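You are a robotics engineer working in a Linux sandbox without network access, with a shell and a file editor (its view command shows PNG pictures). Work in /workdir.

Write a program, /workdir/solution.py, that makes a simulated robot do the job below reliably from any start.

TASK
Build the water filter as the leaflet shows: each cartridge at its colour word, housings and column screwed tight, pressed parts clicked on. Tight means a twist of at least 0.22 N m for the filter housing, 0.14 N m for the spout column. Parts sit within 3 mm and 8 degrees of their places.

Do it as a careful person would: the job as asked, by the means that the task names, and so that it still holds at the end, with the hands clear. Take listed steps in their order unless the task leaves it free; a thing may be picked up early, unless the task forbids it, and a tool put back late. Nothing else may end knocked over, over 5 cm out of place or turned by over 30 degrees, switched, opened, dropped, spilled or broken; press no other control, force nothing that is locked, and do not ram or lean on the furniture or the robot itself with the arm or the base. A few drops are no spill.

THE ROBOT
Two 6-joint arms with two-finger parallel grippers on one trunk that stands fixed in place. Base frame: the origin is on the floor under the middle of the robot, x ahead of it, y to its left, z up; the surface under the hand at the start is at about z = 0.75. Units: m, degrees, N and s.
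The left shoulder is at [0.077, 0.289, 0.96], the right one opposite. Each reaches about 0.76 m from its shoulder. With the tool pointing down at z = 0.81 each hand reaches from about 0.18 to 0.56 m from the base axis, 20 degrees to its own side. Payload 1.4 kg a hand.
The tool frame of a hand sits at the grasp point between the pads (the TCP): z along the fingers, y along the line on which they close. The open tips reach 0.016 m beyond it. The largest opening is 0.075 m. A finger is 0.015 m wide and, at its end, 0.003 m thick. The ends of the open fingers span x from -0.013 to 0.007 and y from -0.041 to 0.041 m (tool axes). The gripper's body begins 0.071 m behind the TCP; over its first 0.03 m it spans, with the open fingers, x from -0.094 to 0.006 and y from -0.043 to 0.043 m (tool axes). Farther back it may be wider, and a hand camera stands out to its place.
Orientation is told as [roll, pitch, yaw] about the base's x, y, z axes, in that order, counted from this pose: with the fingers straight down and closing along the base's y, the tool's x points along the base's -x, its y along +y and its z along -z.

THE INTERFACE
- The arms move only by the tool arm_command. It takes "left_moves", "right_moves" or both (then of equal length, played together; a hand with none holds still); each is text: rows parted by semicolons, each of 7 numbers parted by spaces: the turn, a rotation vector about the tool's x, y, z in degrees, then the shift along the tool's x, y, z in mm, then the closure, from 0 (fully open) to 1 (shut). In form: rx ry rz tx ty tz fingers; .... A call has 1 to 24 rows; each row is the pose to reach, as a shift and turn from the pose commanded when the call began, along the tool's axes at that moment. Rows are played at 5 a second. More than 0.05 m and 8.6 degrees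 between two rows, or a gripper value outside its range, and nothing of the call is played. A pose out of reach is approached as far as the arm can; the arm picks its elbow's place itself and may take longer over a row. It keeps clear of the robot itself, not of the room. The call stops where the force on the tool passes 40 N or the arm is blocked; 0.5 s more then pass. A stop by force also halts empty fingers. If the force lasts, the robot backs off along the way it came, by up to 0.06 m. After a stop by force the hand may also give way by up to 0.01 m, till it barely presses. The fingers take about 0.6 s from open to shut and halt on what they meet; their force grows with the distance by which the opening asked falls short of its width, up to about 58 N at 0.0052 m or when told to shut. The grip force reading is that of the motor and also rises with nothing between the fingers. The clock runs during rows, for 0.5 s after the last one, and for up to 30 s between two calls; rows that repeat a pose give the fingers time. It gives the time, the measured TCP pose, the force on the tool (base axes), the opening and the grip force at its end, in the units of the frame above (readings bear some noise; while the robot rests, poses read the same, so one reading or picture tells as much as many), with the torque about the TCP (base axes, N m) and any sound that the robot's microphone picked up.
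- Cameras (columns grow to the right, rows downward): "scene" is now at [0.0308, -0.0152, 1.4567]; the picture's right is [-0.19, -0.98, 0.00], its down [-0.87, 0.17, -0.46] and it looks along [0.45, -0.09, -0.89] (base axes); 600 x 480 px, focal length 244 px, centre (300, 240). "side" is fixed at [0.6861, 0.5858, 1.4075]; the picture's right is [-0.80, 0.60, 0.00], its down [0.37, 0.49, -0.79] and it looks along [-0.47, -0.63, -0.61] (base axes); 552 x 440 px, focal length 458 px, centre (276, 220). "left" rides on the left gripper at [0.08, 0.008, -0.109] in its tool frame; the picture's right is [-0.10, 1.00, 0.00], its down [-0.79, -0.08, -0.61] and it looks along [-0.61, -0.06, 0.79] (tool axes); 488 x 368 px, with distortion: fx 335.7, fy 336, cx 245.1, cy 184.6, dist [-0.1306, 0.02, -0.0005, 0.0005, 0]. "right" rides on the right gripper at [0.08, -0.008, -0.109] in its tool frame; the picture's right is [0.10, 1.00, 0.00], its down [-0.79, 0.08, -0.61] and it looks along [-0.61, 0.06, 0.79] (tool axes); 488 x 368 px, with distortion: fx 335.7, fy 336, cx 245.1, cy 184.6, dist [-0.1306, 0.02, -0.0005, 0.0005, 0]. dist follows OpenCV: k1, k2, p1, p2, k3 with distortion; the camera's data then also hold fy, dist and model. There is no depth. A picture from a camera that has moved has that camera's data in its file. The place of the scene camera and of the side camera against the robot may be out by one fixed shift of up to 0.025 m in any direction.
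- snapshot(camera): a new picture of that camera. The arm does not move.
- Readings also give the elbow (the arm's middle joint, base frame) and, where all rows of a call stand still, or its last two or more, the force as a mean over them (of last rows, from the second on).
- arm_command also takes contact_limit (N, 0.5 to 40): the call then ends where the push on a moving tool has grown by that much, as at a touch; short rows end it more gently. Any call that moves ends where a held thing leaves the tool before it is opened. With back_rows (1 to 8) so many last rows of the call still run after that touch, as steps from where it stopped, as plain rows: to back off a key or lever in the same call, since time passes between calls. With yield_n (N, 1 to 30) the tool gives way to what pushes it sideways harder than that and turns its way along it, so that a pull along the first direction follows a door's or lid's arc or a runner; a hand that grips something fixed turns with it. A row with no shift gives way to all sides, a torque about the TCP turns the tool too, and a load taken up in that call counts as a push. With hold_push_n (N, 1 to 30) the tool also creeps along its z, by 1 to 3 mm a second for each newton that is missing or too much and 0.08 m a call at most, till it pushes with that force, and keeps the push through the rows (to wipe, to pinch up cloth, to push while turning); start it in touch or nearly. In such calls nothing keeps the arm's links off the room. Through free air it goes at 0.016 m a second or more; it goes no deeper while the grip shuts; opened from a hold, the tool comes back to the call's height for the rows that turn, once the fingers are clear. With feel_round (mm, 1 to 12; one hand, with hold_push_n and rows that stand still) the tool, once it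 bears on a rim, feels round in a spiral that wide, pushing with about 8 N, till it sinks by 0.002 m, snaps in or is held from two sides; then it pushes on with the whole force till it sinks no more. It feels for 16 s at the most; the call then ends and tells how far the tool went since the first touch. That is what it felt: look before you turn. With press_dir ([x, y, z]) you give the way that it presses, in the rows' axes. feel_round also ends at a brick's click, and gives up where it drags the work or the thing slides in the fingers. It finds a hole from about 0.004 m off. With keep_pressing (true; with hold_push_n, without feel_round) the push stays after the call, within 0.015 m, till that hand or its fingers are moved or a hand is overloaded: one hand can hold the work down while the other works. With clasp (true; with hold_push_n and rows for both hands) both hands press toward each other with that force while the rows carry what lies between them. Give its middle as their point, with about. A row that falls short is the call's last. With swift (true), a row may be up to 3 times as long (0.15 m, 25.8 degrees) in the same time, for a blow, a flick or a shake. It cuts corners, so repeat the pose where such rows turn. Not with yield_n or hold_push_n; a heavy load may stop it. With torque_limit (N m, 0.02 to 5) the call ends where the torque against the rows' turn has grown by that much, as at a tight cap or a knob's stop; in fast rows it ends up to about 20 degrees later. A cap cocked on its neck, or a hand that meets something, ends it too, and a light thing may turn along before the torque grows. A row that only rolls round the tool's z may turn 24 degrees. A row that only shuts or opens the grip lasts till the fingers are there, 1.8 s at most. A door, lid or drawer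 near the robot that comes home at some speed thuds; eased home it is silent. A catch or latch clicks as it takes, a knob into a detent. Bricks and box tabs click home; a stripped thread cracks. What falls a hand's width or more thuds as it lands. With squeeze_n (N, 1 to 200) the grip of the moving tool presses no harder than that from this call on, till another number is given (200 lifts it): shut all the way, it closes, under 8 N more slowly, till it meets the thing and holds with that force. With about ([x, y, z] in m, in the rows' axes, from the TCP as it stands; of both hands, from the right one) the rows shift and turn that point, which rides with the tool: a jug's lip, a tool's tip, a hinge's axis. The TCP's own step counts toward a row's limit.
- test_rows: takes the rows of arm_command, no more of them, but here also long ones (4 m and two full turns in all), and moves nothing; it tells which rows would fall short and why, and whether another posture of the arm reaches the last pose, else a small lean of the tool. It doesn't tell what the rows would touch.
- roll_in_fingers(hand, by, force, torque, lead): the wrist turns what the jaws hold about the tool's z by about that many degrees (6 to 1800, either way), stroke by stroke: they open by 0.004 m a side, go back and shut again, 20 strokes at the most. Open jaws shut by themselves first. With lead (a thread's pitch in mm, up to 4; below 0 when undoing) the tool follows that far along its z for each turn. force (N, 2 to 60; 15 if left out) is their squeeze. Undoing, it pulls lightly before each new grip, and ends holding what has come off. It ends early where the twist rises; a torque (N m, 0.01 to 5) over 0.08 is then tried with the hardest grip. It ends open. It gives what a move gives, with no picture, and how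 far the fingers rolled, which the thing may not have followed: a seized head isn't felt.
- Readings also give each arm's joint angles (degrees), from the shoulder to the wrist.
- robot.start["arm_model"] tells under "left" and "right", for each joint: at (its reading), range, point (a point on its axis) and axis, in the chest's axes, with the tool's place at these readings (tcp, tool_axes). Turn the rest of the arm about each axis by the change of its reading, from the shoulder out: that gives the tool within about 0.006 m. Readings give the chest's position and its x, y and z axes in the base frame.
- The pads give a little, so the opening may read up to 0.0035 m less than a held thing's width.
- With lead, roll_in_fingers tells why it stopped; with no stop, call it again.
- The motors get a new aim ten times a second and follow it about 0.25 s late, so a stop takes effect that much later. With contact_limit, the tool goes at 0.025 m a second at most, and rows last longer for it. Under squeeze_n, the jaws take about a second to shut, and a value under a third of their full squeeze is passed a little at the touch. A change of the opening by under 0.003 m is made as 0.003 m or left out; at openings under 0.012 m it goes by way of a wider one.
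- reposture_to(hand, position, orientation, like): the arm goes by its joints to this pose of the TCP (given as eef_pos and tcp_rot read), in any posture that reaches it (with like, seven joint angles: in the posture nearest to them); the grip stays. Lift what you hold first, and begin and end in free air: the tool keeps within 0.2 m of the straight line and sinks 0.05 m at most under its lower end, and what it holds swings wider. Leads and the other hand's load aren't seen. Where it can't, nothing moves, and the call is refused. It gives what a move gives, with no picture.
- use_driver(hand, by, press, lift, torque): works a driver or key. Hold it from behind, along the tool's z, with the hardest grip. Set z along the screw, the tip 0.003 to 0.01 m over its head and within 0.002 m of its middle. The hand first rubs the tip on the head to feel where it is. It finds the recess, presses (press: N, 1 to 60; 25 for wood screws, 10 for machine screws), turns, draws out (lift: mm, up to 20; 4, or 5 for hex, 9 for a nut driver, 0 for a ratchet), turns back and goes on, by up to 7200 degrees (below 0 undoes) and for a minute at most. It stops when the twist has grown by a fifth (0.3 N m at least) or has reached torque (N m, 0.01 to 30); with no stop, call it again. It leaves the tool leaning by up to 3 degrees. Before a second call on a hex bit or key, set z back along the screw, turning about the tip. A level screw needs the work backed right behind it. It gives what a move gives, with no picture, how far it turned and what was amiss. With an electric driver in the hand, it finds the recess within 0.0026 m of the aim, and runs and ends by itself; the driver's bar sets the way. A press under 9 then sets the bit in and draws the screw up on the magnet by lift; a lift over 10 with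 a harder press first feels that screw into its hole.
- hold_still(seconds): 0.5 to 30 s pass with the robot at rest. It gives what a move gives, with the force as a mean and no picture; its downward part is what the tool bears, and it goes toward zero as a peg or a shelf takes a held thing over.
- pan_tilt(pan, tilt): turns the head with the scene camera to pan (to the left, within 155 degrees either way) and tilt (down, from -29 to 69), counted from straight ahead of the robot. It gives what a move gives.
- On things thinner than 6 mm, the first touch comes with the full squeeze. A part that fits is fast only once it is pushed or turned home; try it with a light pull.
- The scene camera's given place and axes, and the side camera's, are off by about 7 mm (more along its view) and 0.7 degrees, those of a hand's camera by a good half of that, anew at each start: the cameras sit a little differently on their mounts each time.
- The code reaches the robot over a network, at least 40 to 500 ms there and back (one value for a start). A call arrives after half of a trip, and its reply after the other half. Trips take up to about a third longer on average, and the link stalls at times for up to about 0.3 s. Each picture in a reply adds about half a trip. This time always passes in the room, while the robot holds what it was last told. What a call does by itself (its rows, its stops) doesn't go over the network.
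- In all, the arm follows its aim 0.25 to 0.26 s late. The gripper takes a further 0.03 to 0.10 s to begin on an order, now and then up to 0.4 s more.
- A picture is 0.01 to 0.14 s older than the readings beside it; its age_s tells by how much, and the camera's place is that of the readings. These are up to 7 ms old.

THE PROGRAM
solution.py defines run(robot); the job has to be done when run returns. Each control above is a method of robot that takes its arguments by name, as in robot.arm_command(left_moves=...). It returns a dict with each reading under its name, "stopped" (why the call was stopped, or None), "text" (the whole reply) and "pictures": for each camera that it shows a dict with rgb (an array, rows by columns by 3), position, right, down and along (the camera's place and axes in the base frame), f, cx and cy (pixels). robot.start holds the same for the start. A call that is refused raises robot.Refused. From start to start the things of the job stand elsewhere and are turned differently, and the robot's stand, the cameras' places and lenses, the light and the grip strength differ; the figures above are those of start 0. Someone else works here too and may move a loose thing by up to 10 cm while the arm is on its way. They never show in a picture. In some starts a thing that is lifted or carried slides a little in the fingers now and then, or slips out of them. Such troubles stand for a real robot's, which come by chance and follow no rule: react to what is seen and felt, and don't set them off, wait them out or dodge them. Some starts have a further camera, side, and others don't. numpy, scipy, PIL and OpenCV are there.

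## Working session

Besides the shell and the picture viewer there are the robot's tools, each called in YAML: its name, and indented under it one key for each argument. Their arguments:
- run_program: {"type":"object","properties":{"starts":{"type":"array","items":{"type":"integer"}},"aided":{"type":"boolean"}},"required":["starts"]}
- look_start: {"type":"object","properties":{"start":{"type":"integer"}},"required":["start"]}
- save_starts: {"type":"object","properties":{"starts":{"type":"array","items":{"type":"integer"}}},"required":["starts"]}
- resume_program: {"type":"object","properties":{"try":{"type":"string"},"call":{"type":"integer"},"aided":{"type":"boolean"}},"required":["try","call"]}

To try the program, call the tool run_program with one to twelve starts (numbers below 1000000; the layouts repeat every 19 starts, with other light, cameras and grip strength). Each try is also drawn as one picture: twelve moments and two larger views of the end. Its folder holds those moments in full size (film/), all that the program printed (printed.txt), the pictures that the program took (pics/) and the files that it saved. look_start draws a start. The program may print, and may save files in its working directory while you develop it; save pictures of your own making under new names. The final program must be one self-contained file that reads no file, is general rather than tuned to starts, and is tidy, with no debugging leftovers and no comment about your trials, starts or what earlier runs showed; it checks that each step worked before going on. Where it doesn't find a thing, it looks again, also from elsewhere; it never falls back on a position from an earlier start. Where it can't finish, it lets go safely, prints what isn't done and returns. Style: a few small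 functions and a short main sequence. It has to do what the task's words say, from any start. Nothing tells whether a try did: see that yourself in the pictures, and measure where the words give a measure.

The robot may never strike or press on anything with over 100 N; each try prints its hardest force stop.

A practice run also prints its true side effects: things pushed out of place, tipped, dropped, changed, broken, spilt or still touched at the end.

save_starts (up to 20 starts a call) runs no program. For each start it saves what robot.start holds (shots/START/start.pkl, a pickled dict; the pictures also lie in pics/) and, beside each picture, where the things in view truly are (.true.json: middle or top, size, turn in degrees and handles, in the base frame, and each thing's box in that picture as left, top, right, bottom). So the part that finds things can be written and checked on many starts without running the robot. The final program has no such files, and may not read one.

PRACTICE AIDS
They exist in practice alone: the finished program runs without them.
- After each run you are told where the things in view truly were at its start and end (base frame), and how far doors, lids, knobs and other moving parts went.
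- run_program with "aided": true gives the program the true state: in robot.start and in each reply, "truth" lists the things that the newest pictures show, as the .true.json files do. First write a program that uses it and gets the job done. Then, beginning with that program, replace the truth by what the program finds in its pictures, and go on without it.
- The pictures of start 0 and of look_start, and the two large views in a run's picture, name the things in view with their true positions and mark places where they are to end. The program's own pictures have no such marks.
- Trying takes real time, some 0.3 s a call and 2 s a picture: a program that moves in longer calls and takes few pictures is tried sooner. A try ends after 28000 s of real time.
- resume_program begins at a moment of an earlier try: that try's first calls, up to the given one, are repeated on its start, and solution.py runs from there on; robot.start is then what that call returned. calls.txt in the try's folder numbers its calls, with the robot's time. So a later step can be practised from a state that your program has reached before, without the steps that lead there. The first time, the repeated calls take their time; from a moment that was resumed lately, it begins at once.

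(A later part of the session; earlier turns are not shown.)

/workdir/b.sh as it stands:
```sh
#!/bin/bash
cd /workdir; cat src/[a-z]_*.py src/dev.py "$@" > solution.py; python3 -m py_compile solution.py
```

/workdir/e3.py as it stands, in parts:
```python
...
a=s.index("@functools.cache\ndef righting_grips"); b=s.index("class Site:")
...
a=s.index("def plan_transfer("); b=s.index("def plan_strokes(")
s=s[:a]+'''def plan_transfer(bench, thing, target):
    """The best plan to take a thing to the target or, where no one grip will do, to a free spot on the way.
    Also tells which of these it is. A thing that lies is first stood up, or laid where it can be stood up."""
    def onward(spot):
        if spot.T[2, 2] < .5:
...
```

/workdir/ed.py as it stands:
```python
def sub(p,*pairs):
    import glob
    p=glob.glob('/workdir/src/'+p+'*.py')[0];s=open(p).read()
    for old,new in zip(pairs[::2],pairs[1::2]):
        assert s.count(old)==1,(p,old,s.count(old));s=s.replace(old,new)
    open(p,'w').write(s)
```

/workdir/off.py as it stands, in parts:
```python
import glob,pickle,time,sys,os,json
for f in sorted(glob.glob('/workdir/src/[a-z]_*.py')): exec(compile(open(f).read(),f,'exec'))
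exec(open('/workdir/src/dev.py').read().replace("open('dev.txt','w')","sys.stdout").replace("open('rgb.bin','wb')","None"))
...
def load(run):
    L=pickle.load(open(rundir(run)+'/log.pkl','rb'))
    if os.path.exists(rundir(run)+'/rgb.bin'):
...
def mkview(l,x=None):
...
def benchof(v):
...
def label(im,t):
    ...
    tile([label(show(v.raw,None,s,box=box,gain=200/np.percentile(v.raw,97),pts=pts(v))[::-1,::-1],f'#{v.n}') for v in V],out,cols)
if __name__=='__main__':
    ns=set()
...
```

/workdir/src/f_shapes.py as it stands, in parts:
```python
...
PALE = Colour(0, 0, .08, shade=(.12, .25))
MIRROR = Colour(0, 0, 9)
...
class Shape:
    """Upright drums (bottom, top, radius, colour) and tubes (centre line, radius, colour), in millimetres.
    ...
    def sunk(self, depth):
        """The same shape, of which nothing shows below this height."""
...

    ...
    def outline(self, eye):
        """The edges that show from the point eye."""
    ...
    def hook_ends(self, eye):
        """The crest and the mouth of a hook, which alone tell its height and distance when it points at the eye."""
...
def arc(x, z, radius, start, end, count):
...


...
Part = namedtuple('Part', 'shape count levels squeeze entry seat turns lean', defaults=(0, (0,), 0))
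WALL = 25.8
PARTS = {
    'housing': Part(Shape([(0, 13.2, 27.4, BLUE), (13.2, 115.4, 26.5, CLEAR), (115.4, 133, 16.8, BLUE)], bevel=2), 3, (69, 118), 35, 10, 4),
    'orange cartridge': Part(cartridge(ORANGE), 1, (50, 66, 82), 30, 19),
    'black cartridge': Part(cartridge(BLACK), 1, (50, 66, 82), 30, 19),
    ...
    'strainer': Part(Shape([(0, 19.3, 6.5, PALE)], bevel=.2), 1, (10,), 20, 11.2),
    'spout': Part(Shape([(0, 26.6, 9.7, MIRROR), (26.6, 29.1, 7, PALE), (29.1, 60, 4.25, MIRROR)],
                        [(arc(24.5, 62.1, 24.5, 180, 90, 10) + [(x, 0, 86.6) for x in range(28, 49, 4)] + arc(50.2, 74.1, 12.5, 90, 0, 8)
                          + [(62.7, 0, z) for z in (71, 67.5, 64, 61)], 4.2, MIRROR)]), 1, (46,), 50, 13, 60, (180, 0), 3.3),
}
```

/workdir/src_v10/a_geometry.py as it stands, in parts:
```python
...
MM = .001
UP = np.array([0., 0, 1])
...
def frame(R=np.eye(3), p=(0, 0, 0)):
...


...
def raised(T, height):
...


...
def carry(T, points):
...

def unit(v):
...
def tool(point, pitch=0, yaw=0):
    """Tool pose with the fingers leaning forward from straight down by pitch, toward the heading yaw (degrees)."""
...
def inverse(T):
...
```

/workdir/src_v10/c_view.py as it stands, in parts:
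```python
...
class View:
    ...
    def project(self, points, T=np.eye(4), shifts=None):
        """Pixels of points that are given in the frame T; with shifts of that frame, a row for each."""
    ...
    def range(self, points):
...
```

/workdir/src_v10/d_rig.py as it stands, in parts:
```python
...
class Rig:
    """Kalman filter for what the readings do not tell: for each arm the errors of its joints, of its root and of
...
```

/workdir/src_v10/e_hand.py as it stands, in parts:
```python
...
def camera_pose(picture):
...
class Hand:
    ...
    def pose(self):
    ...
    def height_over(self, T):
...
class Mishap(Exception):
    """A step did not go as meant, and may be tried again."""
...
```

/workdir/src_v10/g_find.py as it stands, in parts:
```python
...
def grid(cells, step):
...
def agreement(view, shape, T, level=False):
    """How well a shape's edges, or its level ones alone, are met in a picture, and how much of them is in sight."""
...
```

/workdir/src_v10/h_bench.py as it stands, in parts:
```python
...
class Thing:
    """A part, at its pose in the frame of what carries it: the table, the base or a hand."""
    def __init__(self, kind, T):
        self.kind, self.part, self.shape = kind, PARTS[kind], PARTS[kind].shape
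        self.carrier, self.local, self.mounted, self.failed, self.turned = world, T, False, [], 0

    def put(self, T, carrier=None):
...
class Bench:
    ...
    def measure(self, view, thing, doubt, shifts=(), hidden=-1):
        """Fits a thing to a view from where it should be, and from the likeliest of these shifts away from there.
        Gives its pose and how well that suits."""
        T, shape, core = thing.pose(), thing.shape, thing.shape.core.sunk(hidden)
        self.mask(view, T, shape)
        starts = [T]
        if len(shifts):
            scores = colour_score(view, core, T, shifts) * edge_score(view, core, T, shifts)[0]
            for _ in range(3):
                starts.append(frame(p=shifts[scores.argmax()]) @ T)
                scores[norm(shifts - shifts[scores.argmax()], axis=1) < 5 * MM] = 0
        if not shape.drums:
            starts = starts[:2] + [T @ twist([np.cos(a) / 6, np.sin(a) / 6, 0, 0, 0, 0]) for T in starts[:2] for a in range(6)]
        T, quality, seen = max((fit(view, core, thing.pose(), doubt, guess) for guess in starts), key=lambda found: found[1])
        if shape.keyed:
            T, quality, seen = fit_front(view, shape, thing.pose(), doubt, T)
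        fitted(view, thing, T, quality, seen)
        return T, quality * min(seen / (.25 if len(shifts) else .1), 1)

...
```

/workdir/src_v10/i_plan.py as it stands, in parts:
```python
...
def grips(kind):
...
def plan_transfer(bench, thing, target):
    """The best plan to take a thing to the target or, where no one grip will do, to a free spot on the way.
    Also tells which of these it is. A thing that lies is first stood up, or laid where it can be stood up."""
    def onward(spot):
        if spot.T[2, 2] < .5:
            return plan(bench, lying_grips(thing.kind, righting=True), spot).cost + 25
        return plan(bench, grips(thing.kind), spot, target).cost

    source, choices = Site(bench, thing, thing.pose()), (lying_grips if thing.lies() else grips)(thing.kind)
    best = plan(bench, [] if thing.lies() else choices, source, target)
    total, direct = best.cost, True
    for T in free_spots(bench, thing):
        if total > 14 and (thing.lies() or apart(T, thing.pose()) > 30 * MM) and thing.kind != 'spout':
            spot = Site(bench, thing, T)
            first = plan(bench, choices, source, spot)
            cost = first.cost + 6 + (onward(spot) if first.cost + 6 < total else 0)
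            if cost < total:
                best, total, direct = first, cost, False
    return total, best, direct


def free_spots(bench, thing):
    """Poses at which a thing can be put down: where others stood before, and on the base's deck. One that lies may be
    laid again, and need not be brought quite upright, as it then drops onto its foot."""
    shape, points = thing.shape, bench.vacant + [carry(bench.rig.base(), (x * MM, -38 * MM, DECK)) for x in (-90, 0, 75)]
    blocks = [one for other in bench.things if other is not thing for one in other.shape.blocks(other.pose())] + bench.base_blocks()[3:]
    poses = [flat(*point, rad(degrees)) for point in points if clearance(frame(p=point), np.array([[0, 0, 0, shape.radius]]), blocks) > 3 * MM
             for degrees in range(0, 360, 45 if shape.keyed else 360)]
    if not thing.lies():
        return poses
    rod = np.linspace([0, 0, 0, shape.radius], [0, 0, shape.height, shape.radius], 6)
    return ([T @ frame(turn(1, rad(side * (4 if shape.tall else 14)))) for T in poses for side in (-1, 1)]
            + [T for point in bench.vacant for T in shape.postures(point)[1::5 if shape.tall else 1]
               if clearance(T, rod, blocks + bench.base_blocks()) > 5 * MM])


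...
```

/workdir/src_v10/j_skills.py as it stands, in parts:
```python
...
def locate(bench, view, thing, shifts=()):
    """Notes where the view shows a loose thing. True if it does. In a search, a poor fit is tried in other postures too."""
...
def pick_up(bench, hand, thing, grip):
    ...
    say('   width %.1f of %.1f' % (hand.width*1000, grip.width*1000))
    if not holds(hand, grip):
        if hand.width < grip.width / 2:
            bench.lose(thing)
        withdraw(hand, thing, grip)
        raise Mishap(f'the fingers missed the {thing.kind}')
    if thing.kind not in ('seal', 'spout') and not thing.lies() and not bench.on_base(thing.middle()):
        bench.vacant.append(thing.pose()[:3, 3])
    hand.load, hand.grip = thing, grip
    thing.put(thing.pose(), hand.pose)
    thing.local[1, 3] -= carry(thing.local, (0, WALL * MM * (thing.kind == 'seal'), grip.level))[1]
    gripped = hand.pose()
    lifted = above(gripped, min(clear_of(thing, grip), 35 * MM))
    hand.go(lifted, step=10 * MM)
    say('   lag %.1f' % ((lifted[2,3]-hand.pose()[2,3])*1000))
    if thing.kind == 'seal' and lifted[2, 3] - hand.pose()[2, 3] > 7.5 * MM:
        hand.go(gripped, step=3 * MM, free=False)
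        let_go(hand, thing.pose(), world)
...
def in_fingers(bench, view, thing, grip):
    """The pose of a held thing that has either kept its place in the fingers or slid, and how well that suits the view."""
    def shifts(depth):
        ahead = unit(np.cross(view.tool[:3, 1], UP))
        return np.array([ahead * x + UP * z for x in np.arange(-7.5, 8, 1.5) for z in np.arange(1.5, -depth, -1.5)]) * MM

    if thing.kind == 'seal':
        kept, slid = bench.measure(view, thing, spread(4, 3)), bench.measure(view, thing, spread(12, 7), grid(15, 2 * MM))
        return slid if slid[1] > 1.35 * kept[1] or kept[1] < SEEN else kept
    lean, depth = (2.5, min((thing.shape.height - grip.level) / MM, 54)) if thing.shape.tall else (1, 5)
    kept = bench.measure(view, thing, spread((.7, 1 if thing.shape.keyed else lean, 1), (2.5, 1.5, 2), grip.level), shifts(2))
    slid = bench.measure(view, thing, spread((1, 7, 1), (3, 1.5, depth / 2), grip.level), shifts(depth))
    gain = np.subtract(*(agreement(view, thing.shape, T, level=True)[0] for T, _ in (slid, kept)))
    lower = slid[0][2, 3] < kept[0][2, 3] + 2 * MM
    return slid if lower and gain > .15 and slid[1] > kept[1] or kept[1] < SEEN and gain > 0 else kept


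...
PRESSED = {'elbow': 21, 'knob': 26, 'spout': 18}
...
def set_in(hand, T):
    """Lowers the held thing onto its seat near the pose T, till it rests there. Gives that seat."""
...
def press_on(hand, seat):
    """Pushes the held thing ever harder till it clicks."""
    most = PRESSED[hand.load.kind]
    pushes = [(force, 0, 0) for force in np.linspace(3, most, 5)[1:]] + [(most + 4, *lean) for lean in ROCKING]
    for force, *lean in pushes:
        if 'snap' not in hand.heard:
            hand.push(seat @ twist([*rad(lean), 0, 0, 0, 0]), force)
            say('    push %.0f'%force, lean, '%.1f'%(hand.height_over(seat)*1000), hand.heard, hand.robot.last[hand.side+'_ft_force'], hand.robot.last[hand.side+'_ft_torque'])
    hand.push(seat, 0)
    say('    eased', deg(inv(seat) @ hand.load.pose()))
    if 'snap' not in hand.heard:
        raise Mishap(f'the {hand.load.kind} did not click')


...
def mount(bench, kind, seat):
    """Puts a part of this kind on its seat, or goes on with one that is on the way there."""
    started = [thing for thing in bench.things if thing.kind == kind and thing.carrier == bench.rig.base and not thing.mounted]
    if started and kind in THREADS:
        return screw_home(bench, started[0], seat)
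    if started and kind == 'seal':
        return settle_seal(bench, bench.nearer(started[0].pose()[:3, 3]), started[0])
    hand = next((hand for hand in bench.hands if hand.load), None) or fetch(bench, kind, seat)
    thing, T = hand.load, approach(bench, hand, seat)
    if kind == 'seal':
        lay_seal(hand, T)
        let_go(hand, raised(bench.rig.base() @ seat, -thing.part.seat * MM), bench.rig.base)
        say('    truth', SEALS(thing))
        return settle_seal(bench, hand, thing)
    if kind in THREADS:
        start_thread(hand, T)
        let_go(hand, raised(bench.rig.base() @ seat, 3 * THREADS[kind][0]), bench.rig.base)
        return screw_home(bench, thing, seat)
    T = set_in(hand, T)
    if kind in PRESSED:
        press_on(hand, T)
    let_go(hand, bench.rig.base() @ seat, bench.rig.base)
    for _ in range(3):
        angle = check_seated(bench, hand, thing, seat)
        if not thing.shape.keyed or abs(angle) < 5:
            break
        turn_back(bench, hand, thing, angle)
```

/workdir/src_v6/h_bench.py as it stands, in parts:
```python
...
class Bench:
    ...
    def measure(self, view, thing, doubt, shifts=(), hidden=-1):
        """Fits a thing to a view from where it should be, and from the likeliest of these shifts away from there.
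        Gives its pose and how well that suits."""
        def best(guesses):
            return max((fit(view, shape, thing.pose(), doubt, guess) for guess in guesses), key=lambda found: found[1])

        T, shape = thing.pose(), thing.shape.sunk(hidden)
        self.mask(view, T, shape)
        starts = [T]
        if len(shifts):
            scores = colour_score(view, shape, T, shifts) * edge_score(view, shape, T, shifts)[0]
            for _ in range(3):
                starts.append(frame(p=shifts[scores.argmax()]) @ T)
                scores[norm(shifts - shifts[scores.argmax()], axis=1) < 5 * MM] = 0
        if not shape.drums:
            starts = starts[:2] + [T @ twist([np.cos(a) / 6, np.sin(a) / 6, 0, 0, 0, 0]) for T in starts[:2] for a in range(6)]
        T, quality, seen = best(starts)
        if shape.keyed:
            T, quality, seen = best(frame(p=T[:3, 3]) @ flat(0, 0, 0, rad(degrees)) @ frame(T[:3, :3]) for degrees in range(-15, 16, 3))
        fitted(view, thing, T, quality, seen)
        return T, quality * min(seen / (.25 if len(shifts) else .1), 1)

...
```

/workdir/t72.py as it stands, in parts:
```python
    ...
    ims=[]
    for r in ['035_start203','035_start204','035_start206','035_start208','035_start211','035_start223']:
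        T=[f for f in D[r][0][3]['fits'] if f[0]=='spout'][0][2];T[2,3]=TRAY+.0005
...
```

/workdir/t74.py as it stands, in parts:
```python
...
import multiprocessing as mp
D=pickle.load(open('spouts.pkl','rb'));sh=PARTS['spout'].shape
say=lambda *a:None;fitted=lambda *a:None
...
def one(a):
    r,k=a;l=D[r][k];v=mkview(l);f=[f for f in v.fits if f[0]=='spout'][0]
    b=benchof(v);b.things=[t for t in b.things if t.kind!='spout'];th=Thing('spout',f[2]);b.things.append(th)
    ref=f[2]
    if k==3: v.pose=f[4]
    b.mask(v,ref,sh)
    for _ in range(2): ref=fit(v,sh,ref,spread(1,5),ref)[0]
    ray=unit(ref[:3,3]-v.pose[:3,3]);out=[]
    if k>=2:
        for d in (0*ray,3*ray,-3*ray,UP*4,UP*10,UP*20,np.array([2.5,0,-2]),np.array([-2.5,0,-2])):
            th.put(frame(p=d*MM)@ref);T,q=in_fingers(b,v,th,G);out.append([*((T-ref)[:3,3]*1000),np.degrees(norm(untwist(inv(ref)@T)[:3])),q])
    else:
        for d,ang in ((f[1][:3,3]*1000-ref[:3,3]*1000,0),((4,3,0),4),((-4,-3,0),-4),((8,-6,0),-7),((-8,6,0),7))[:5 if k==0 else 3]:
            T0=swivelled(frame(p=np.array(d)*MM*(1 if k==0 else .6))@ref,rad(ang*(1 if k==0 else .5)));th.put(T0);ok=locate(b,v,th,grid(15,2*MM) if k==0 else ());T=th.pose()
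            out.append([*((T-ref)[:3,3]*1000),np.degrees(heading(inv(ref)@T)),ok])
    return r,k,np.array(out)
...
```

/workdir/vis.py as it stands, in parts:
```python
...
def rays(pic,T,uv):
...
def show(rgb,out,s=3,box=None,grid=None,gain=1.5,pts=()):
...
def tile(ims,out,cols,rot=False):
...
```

```bash
cd /workdir && sed -i 's/^say=lambda.*$/import off;off.say=lambda *a:None;off.fitted=lambda *a:None/' t74.py; for m in O A B; do echo $m; timeout 190 python3 t74.py $m 2 | grep -v '#'; done
```

```text
O
0 median [1.4 2.  4.  2.8 1.3] max [6.7 5.2 6.7 5.4 6.8] >2.5: [4 5 7 7 5] ang max [4.3 4.4 4.5 3.9 5. ] q [1. 1. 1. 1. 1.]
1 median [1.2 1.2 1.5] max [3.5 3.5 5.6] >2.5: [4 4 5] ang max [0.4 0.4 1. ] q [1. 1. 1.]
2 median [0.2 0.7 0.9 1.3 0.2 0.4 1.  0.2] max [ 0.6  2.6  2.5  3.6  8.6 22.7  2.6  1.1] >2.5: [0 1 1 1 3 5 1 0] ang max [0.5 0.5 0.4 0.7 1.3 4.8 0.3 0.7] q [0.56 0.57 0.58 0.58 0.63 0.36 0.57 0.56]
3 median [0.2 1.2 1.3 1.5 0.7 0.9 1.2 0.2] max [ 1.1  2.6  2.9  3.5  8.4 20.9  3.4  3.1] >2.5: [0 1 2 2 5 3 2 1] ang max [ 0.6  0.5  1.   0.8  2.6 11.5  3.6  0.6] q [0.56 0.54 0.57 0.49 0.51 0.34 0.44 0.52]
A
0 median [2.2 2.2 2.7 2.9 1.8] max [5.9 4.2 5.4 6.3 8. ] >2.5: [5 6 7 8 6] ang max [1.1 4.3 7.7 3.9 4.9] q [1. 1. 1. 1. 1.]
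1 median [0.7 1.3 3. ] max [5.8 4.7 4.2] >2.5: [3 4 7] ang max [0.3 0.5 1.1] q [1. 1. 1.]
2 median [0.1 0.3 0.7 0.7 2.2 2.3 0.3 0.1] max [ 1.7  2.4  2.2  2.3  8.5 22.5  2.5  0.4] >2.5: [0 0 0 0 6 5 0 0] ang max [0.8 1.6 0.9 1.  2.  6.9 1.5 0.4] q [0.61 0.61 0.56 0.56 0.28 0.36 0.6  0.58]
3 median [0.2 0.8 0.7 0.9 0.5 0.9 1.1 0.2] max [ 3.6  2.7  3.9  3.9  8.9 22.4  3.2  0.6] >2.5: [1 1 2 2 3 5 2 0] ang max [0.9 0.9 0.8 0.8 1.6 4.9 2.5 1.6] q [0.5  0.5  0.51 0.5  0.32 0.32 0.45 0.5 ]
B
```

```bash
cd /workdir && python3 - <<'EOF'
from ed import sub
sub('f_','''Shape([(0, 26.6, 9.7, MIRROR), (26.6, 29.1, 7, PALE), (29.1, 60, 4.25, MIRROR)],
                        [(arc(24.5, 62.1, 24.5, 180, 90, 10) + [(x, 0, 86.6) for x in range(28, 49, 4)] + arc(50.2, 74.1, 12.5, 90, 0, 8)
                          + [(62.7, 0, z) for z in (71, 67.5, 64, 61)], 4.2, MIRROR)])''','''Shape([(0, 26.9, 9.8, MIRROR), (26.9, 29.4, 7, PALE), (29.4, 60, 4.25, MIRROR)], [(HOOK, 4.25, MIRROR)])''',
'''WALL = 25.8
''','''WALL = 25.8
HOOK = (arc(24.8, 62.8, 24.8, 180, 90, 10) + [(x, 0, 87.6) for x in range(28, 49, 4)] + arc(50.8, 74.9, 12.7, 90, 0, 8)
        + [(63.5, 0, z) for z in (71.5, 68, 65, 61.7)])
''')
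sub('h_','''        T, shape, core = thing.pose(), thing.shape, thing.shape.core.sunk(hidden)
''','''        T, shape = thing.pose(), thing.shape
        core = (shape if shape.tall and view.hand.load is thing else shape.core).sunk(hidden)
''','''        self.carrier, self.local, self.mounted, self.failed, self.turned = world, T, False, [], 0
''','''        self.carrier, self.local, self.home, self.mounted, self.failed, self.turned = world, T, T, False, [], 0
''')
sub('i_',""" > 30 * MM) and thing.kind != 'spout':""",""" > 30 * MM):""",
'''    laid again, and need not be brought quite upright, as it then drops onto its foot."""
''','''    laid again, and need not be brought quite upright, as it then drops onto its foot. The spout stands only on its peg."""
    if thing.kind == 'spout':
        return [thing.home]
''')
sub('j_','''    hand.load, hand.grip = thing, grip
''','''    hand.load, hand.grip, thing.home = thing, grip, thing.pose()
''','''    gain = np.subtract(*(agreement(view, thing.shape, T, level=True)[0] for T, _ in (slid, kept)))
''','''    gain = np.subtract(*(agreement(view, thing.shape, T, level=True)[0] for T, _ in (slid, kept)))
    gain = 1.5 * (slid[1] - kept[1]) if thing.kind == 'spout' else gain
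''','''    """Pushes the held thing ever harder till it clicks."""''','''    """Pushes the held thing ever harder till it clicks. True if it does."""''',
'''    if 'snap' not in hand.heard:
        raise Mishap(f'the {hand.load.kind} did not click')
''','''    return 'snap' in hand.heard


def click_on(hand, T):
    """Sets the held thing in and clicks it on. Where it stays silent, it may have stood on a rim that is lower than it looked."""
    for _ in range(2):
        if press_on(hand, set_in(hand, T)):
            return
        T = raised(T, hand.height_over(T) - hand.load.part.entry * MM)
    raise Mishap(f'the {hand.load.kind} did not click')
''','''    T = set_in(hand, T)
    if kind in PRESSED:
        press_on(hand, T)
''','''    (click_on if kind in PRESSED else set_in)(hand, T)
''')
EOF
sed -i "s/^if 'B' in.*$//; s/    ref=f\[2\]/    ref=f[2];v.hand.load=th if k>=2 else None/" t74.py; timeout 500 python3 t74.py A 2 | grep -v '#'
```

```text
0 median [2.7 1.7 2.2 1.8 2.2] max [9.8 6.8 7.9 7.  9.9] >2.5: [7 5 6 4 6] ang max [2.4 4.3 4.4 4.4 4.9] q [1. 1. 1. 1. 1.]
1 median [0.9 0.9 1.6] max [4.1 4.1 4.5] >2.5: [4 4 5] ang max [0.5 0.4 1.2] q [1. 1. 1.]
2 median [0.1 0.3 0.6 0.6 0.2 0.1 0.4 0.1] max [0.2 2.6 2.2 2.2 3.8 4.5 2.6 1.4] >2.5: [0 1 0 0 3 1 1 0] ang max [0.2 0.5 0.4 0.4 0.7 2.6 0.6 0.1] q [0.6  0.61 0.57 0.58 0.56 0.6  0.61 0.6 ]
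3 median [0.1 0.8 0.9 1.8 1.1 0.2 0.6 0.1] max [1.  3.3 3.2 3.1 8.8 1.1 3.4 2.9] >2.5: [0 2 1 2 6 0 2 1] ang max [0.4 0.8 1.9 2.2 3.7 0.4 0.9 2.1] q [0.5  0.49 0.45 0.48 0.42 0.48 0.51 0.51]
```

```bash
cd /workdir && python3 - <<'EOF'
from ed import sub
sub('j_','''    gain = 1.5 * (slid[1] - kept[1]) if thing.kind == 'spout' else gain
''','','''    gain = np.subtract(*(agreement(view''','''    if thing.kind == 'spout':
        return slid if slid[1] > kept[1] + .02 else kept
    gain = np.subtract(*(agreement(view''')
EOF
timeout 570 python3 t74.py A 2 | grep -v '#'
```

```text
0 median [2.7 1.7 2.2 1.8 2.2] max [9.8 6.8 7.9 7.  9.9] >2.5: [7 5 6 4 6] ang max [2.4 4.3 4.4 4.4 4.9] q [1. 1. 1. 1. 1.]
1 median [0.9 0.9 1.6] max [4.1 4.1 4.5] >2.5: [4 4 5] ang max [0.5 0.4 1.2] q [1. 1. 1.]
2 median [0.1 0.3 0.2 0.1 0.1 0.1 0.4 0.1] max [0.3 2.6 1.2 0.9 0.3 4.5 2.6 1.4] >2.5: [0 1 0 0 0 1 1 0] ang max [0.5 0.5 0.5 0.2 0.4 2.6 0.6 0.1] q [0.6  0.61 0.61 0.58 0.6  0.6  0.61 0.6 ]
3 median [0.1 0.8 0.7 1.3 0.2 0.2 0.6 0.1] max [1.  3.3 3.2 3.1 2.6 1.1 3.4 2.9] >2.5: [0 2 1 2 1 0 2 1] ang max [0.4 0.8 1.9 1.4 0.6 0.4 0.9 2.1] q [0.5  0.49 0.49 0.48 0.5  0.48 0.51 0.51]
```

```bash
cd /workdir && cat > t75.py <<'EOF'
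import sys
if sys.argv[1]=='old':
    src=open('off.py').read().replace('/workdir/src/[a-z]','/workdir/src_v10/[a-z]').replace("__name__=='__main__'","0");exec(src)
else: exec(open('off.py').read().replace("__name__=='__main__'","0"))
from PIL import Image
say=lambda *a:None;fitted=lambda *a:None
D=pickle.load(open('spouts.pkl','rb'));ref=D['035_start206'][0];G=None
def vw(n,width):
    j=json.load(open(f'runs/034_start206/pics/{n}_right.json'));j['rgb']=np.array(Image.open(f'runs/034_start206/pics/{n}_right.png').convert('RGB'))
    j.setdefault('f',j.get('fx'))
    d={**ref[3],'pic':j,'width':width,'q':inverse(inv(Rig.ROOT['right'])@camera_pose(j)@inv(ref[3]['mount'])),'things':[]}
    return mkview(('snap',n,'right',d))
T0=[f for f in ref[3]['fits'] if f[0]=='spout'][0][1]
G=[g for g in grips('spout')][0]
for dx in (0,3,-3):
    th=Thing('spout',frame(p=(dx*MM,0,0))@T0);v=vw(786,.025);b=benchof(v);b.things=[th]
    locate(b,v,th,grid(15,2*MM));v=vw(789,.025);locate(b,v,th);loc=inv(v.tool)@th.pose();o=[loc[:3,3]*1000]
    for n in (792,795,797,821,842):
        v=vw(n,.0077);v.hand.load=th;th.put(v.tool@loc);T,q=in_fingers(b,v,th,G);loc=inv(v.tool)@T;o.append(np.r_[loc[:3,3]*1000,q])
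    print(*[np.round(a,1) for a in o])
EOF
python3 t75.py old; echo; python3 t75.py new
```

```text
[16.6 -0.1 59.4] [16.2 -0.1 59.4  0.7] [14.4 -2.4 60.6  0.4] [12.6 -2.8 61.   0.4] [12.4 -2.5 60.8  0.4] [12.3 -2.3 61.2  0.5]
[16.6 -0.1 59.5] [16.3 -0.1 59.4  0.6] [14.4 -2.4 60.7  0.4] [13.9 -2.8 61.   0.5] [14.5 -2.1 62.3  0.4] [15.  -2.5 62.1  0.4]
[16.7 -0.1 59.3] [16.3 -0.1 59.2  0.6] [14.4 -2.3 60.2  0.5] [13.5 -2.7 60.9  0.5] [ 9.8 -2.  63.2  0.5] [11.4 -1.9 62.   0.5]

[16.7  0.2 59.6] [16.6  0.3 58.6  0.7] [16.6  0.3 59.   0.6] [15.   0.1 62.2  0.6] [14.7  0.  62.1  0.6] [14.3 -0.1 62.2  0.6]
[16.8  0.2 59.6] [16.5  0.3 58.6  0.7] [16.4  0.2 59.1  0.6] [15.3  0.1 61.9  0.5] [14.6 -0.  62.1  0.6] [14.3 -0.1 62.   0.6]
[16.6  0.2 59.7] [16.6  0.2 58.5  0.7] [16.5  0.3 59.   0.6] [15.4  0.1 61.8  0.5] [14.6 -0.1 62.1  0.6] [14.3 -0.1 62.   0.6]
```

```bash
cd /workdir && cat >> t75.py <<'EOF'
ims=[];sh=th.shape
A=inv(vw(792,.0077).tool)
v=vw(792,.0077);v.hand.load=th;th.put(v.tool@inv(vw(789,.025).tool)@T0)
th=Thing('spout',T0);v=vw(786,.025);b=benchof(v);b.things=[th];locate(b,v,th,grid(15,2*MM));v=vw(789,.025);locate(b,v,th);loc=inv(v.tool)@th.pose()
for n in (792,795,797,821):
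    v=vw(n,.0077);v.hand.load=th;th.put(v.tool@loc);T,q=in_fingers(b,v,th,G)
    for X in (th.pose(),T):
        ims.append(label(show(v.raw,None,3,box=(205,20,280,245),gain=200/np.percentile(v.raw,97),pts=[(v.project(sh.outline(carry(inv(X),v.pose[:3,3]))[0],X),(255,0,255))])[::-1,::-1],'%d %.2f'%(n,agreement(v,sh,X)[0])))
    loc=inv(v.tool)@T
tile(ims,'v/a.png',8)
EOF
python3 t75.py new >/dev/null
```

```text
(no output)
```

View /workdir/v/a.png

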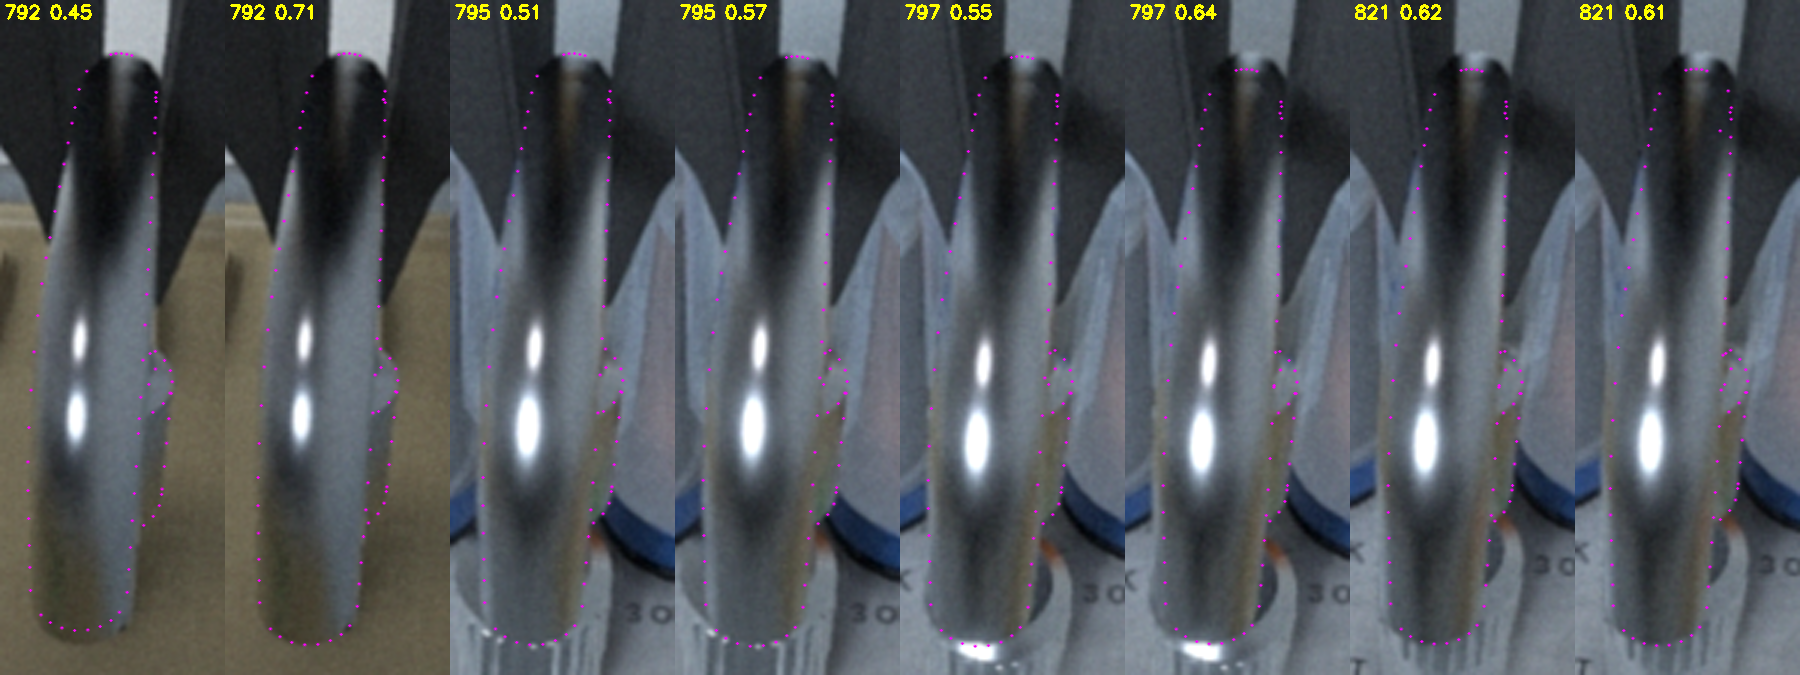

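```bash
cd /workdir && python3 - <<'EOF'
from ed import sub
sub('f_','''(self.hook_ends(eye) if self.keyed and self.tall else [])''','''(self.hook_ends(eye) if self.keyed and self.tall and abs(unit(eye)[1]) < .2 else [])''',
'''        along = np.tile(unit(np.cross(rays[crest], UP)), (5, 1))
        out = unit(np.cross(along, rays[crest]) + along * np.linspace(-.3, .3, 5)[:, None])
''','''        side = unit(np.cross(rays[crest], UP))
        out = np.array([np.cross(side, rays[crest]) * np.cos(a) + side * np.sin(a) * way for a in (.3, .45, .6, .75, .9) for way in (-1, 1)])
''')
EOF
python3 t75.py new; timeout 500 python3 t74.py A 2 | grep -v '#'
```

```text
[16.7  0.1 59.2] [16.6  0.2 58.4  0.7] [16.9  0.3 58.6  0.6] [17.5  0.2 57.6  0.6] [15.7 -0.  59.2  0.6] [16.4  0.1 57.9  0.6]
[16.6  0.2 59.4] [16.7  0.3 58.4  0.7] [16.9  0.3 58.3  0.6] [17.6  0.2 57.6  0.6] [15.9  0.1 58.8  0.6] [16.6  0.2 57.7  0.6]
[16.6  0.2 59.4] [16.7  0.3 58.4  0.7] [16.7  0.3 58.7  0.6] [17.5  0.2 57.6  0.6] [16.2  0.1 58.7  0.6] [16.6  0.2 57.8  0.6]
0 median [2.5 2.  2.4 3.  1.8] max [ 8.7 10.3  8.2 16.   8.7] >2.5: [7 4 6 7 6] ang max [4.8 4.6 4.9 4.5 4.3] q [1. 1. 1. 1. 1.]
1 median [0.9 0.7 1.6] max [3.8 4.3 4.4] >2.5: [1 2 3] ang max [0.4 0.3 0.9] q [1. 1. 1.]
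2 median [0.1 0.3 0.3 0.2 0.1 0.1 0.4 0.1] max [2.9 3.  1.  1.5 0.6 3.1 3.  0.3] >2.5: [1 1 0 0 0 1 1 0] ang max [1.3 1.1 0.3 0.3 0.2 1.3 1.1 0.2] q [0.63 0.6  0.56 0.56 0.57 0.62 0.6  0.61]
3 median [0.2 1.2 0.5 1.1 0.3 0.4 1.  0.2] max [2.1 2.6 2.2 3.6 3.3 2.3 2.4 2.3] >2.5: [0 1 0 2 2 0 0 0] ang max [1.8 1.7 2.1 1.8 1.9 2.2 1.7 1.7] q [0.51 0.51 0.47 0.52 0.51 0.5  0.5  0.51]
```

View /workdir/v/a.png

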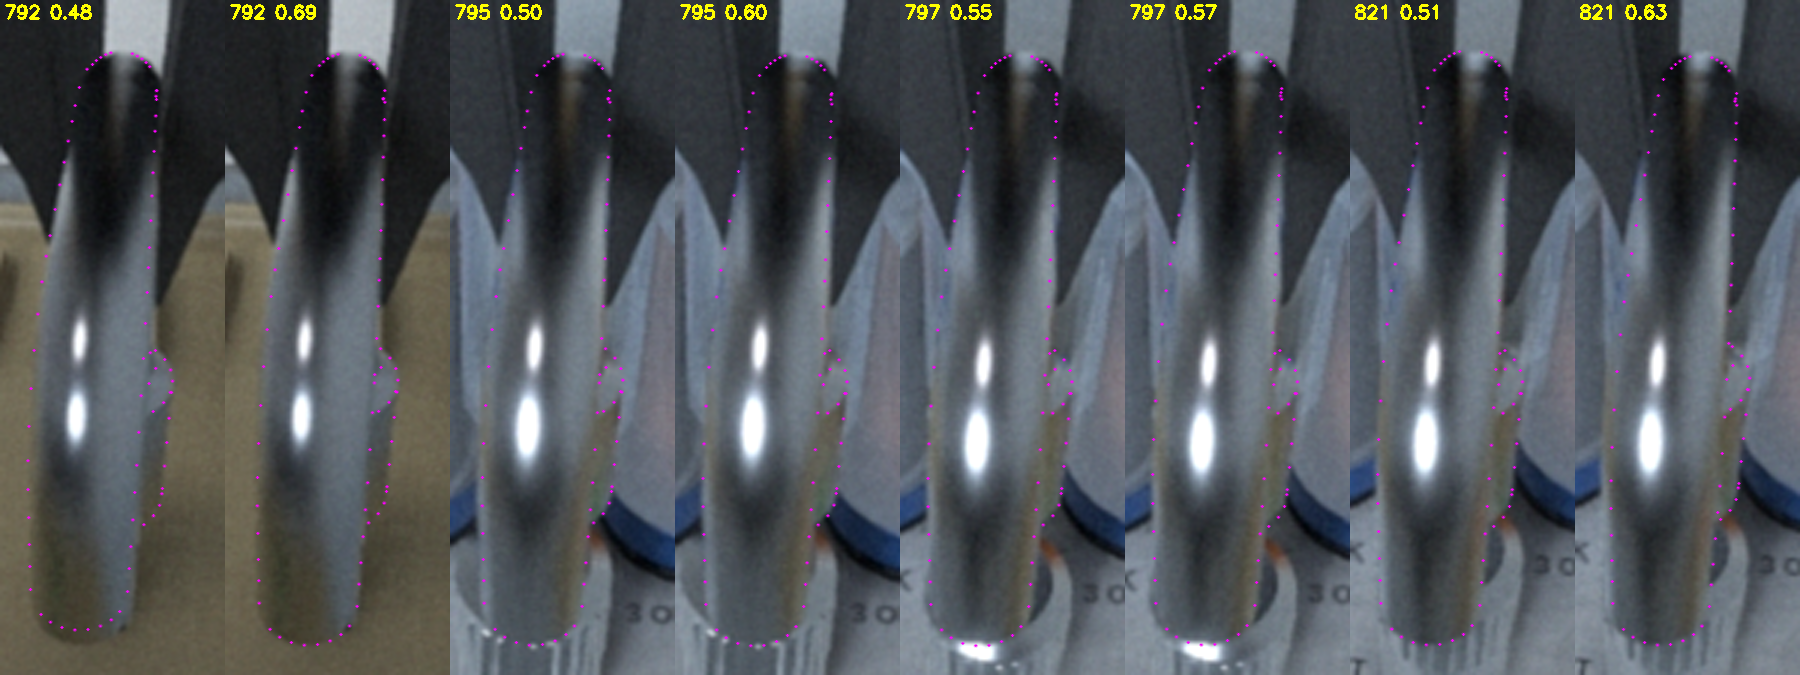

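```bash
cd /workdir && python3 final.py | tail -3; cp solution.py final_v2.py; ./b.sh
```

```text
undefined set()
unused global set()
2004 lines; over 130: 22 max 161
```

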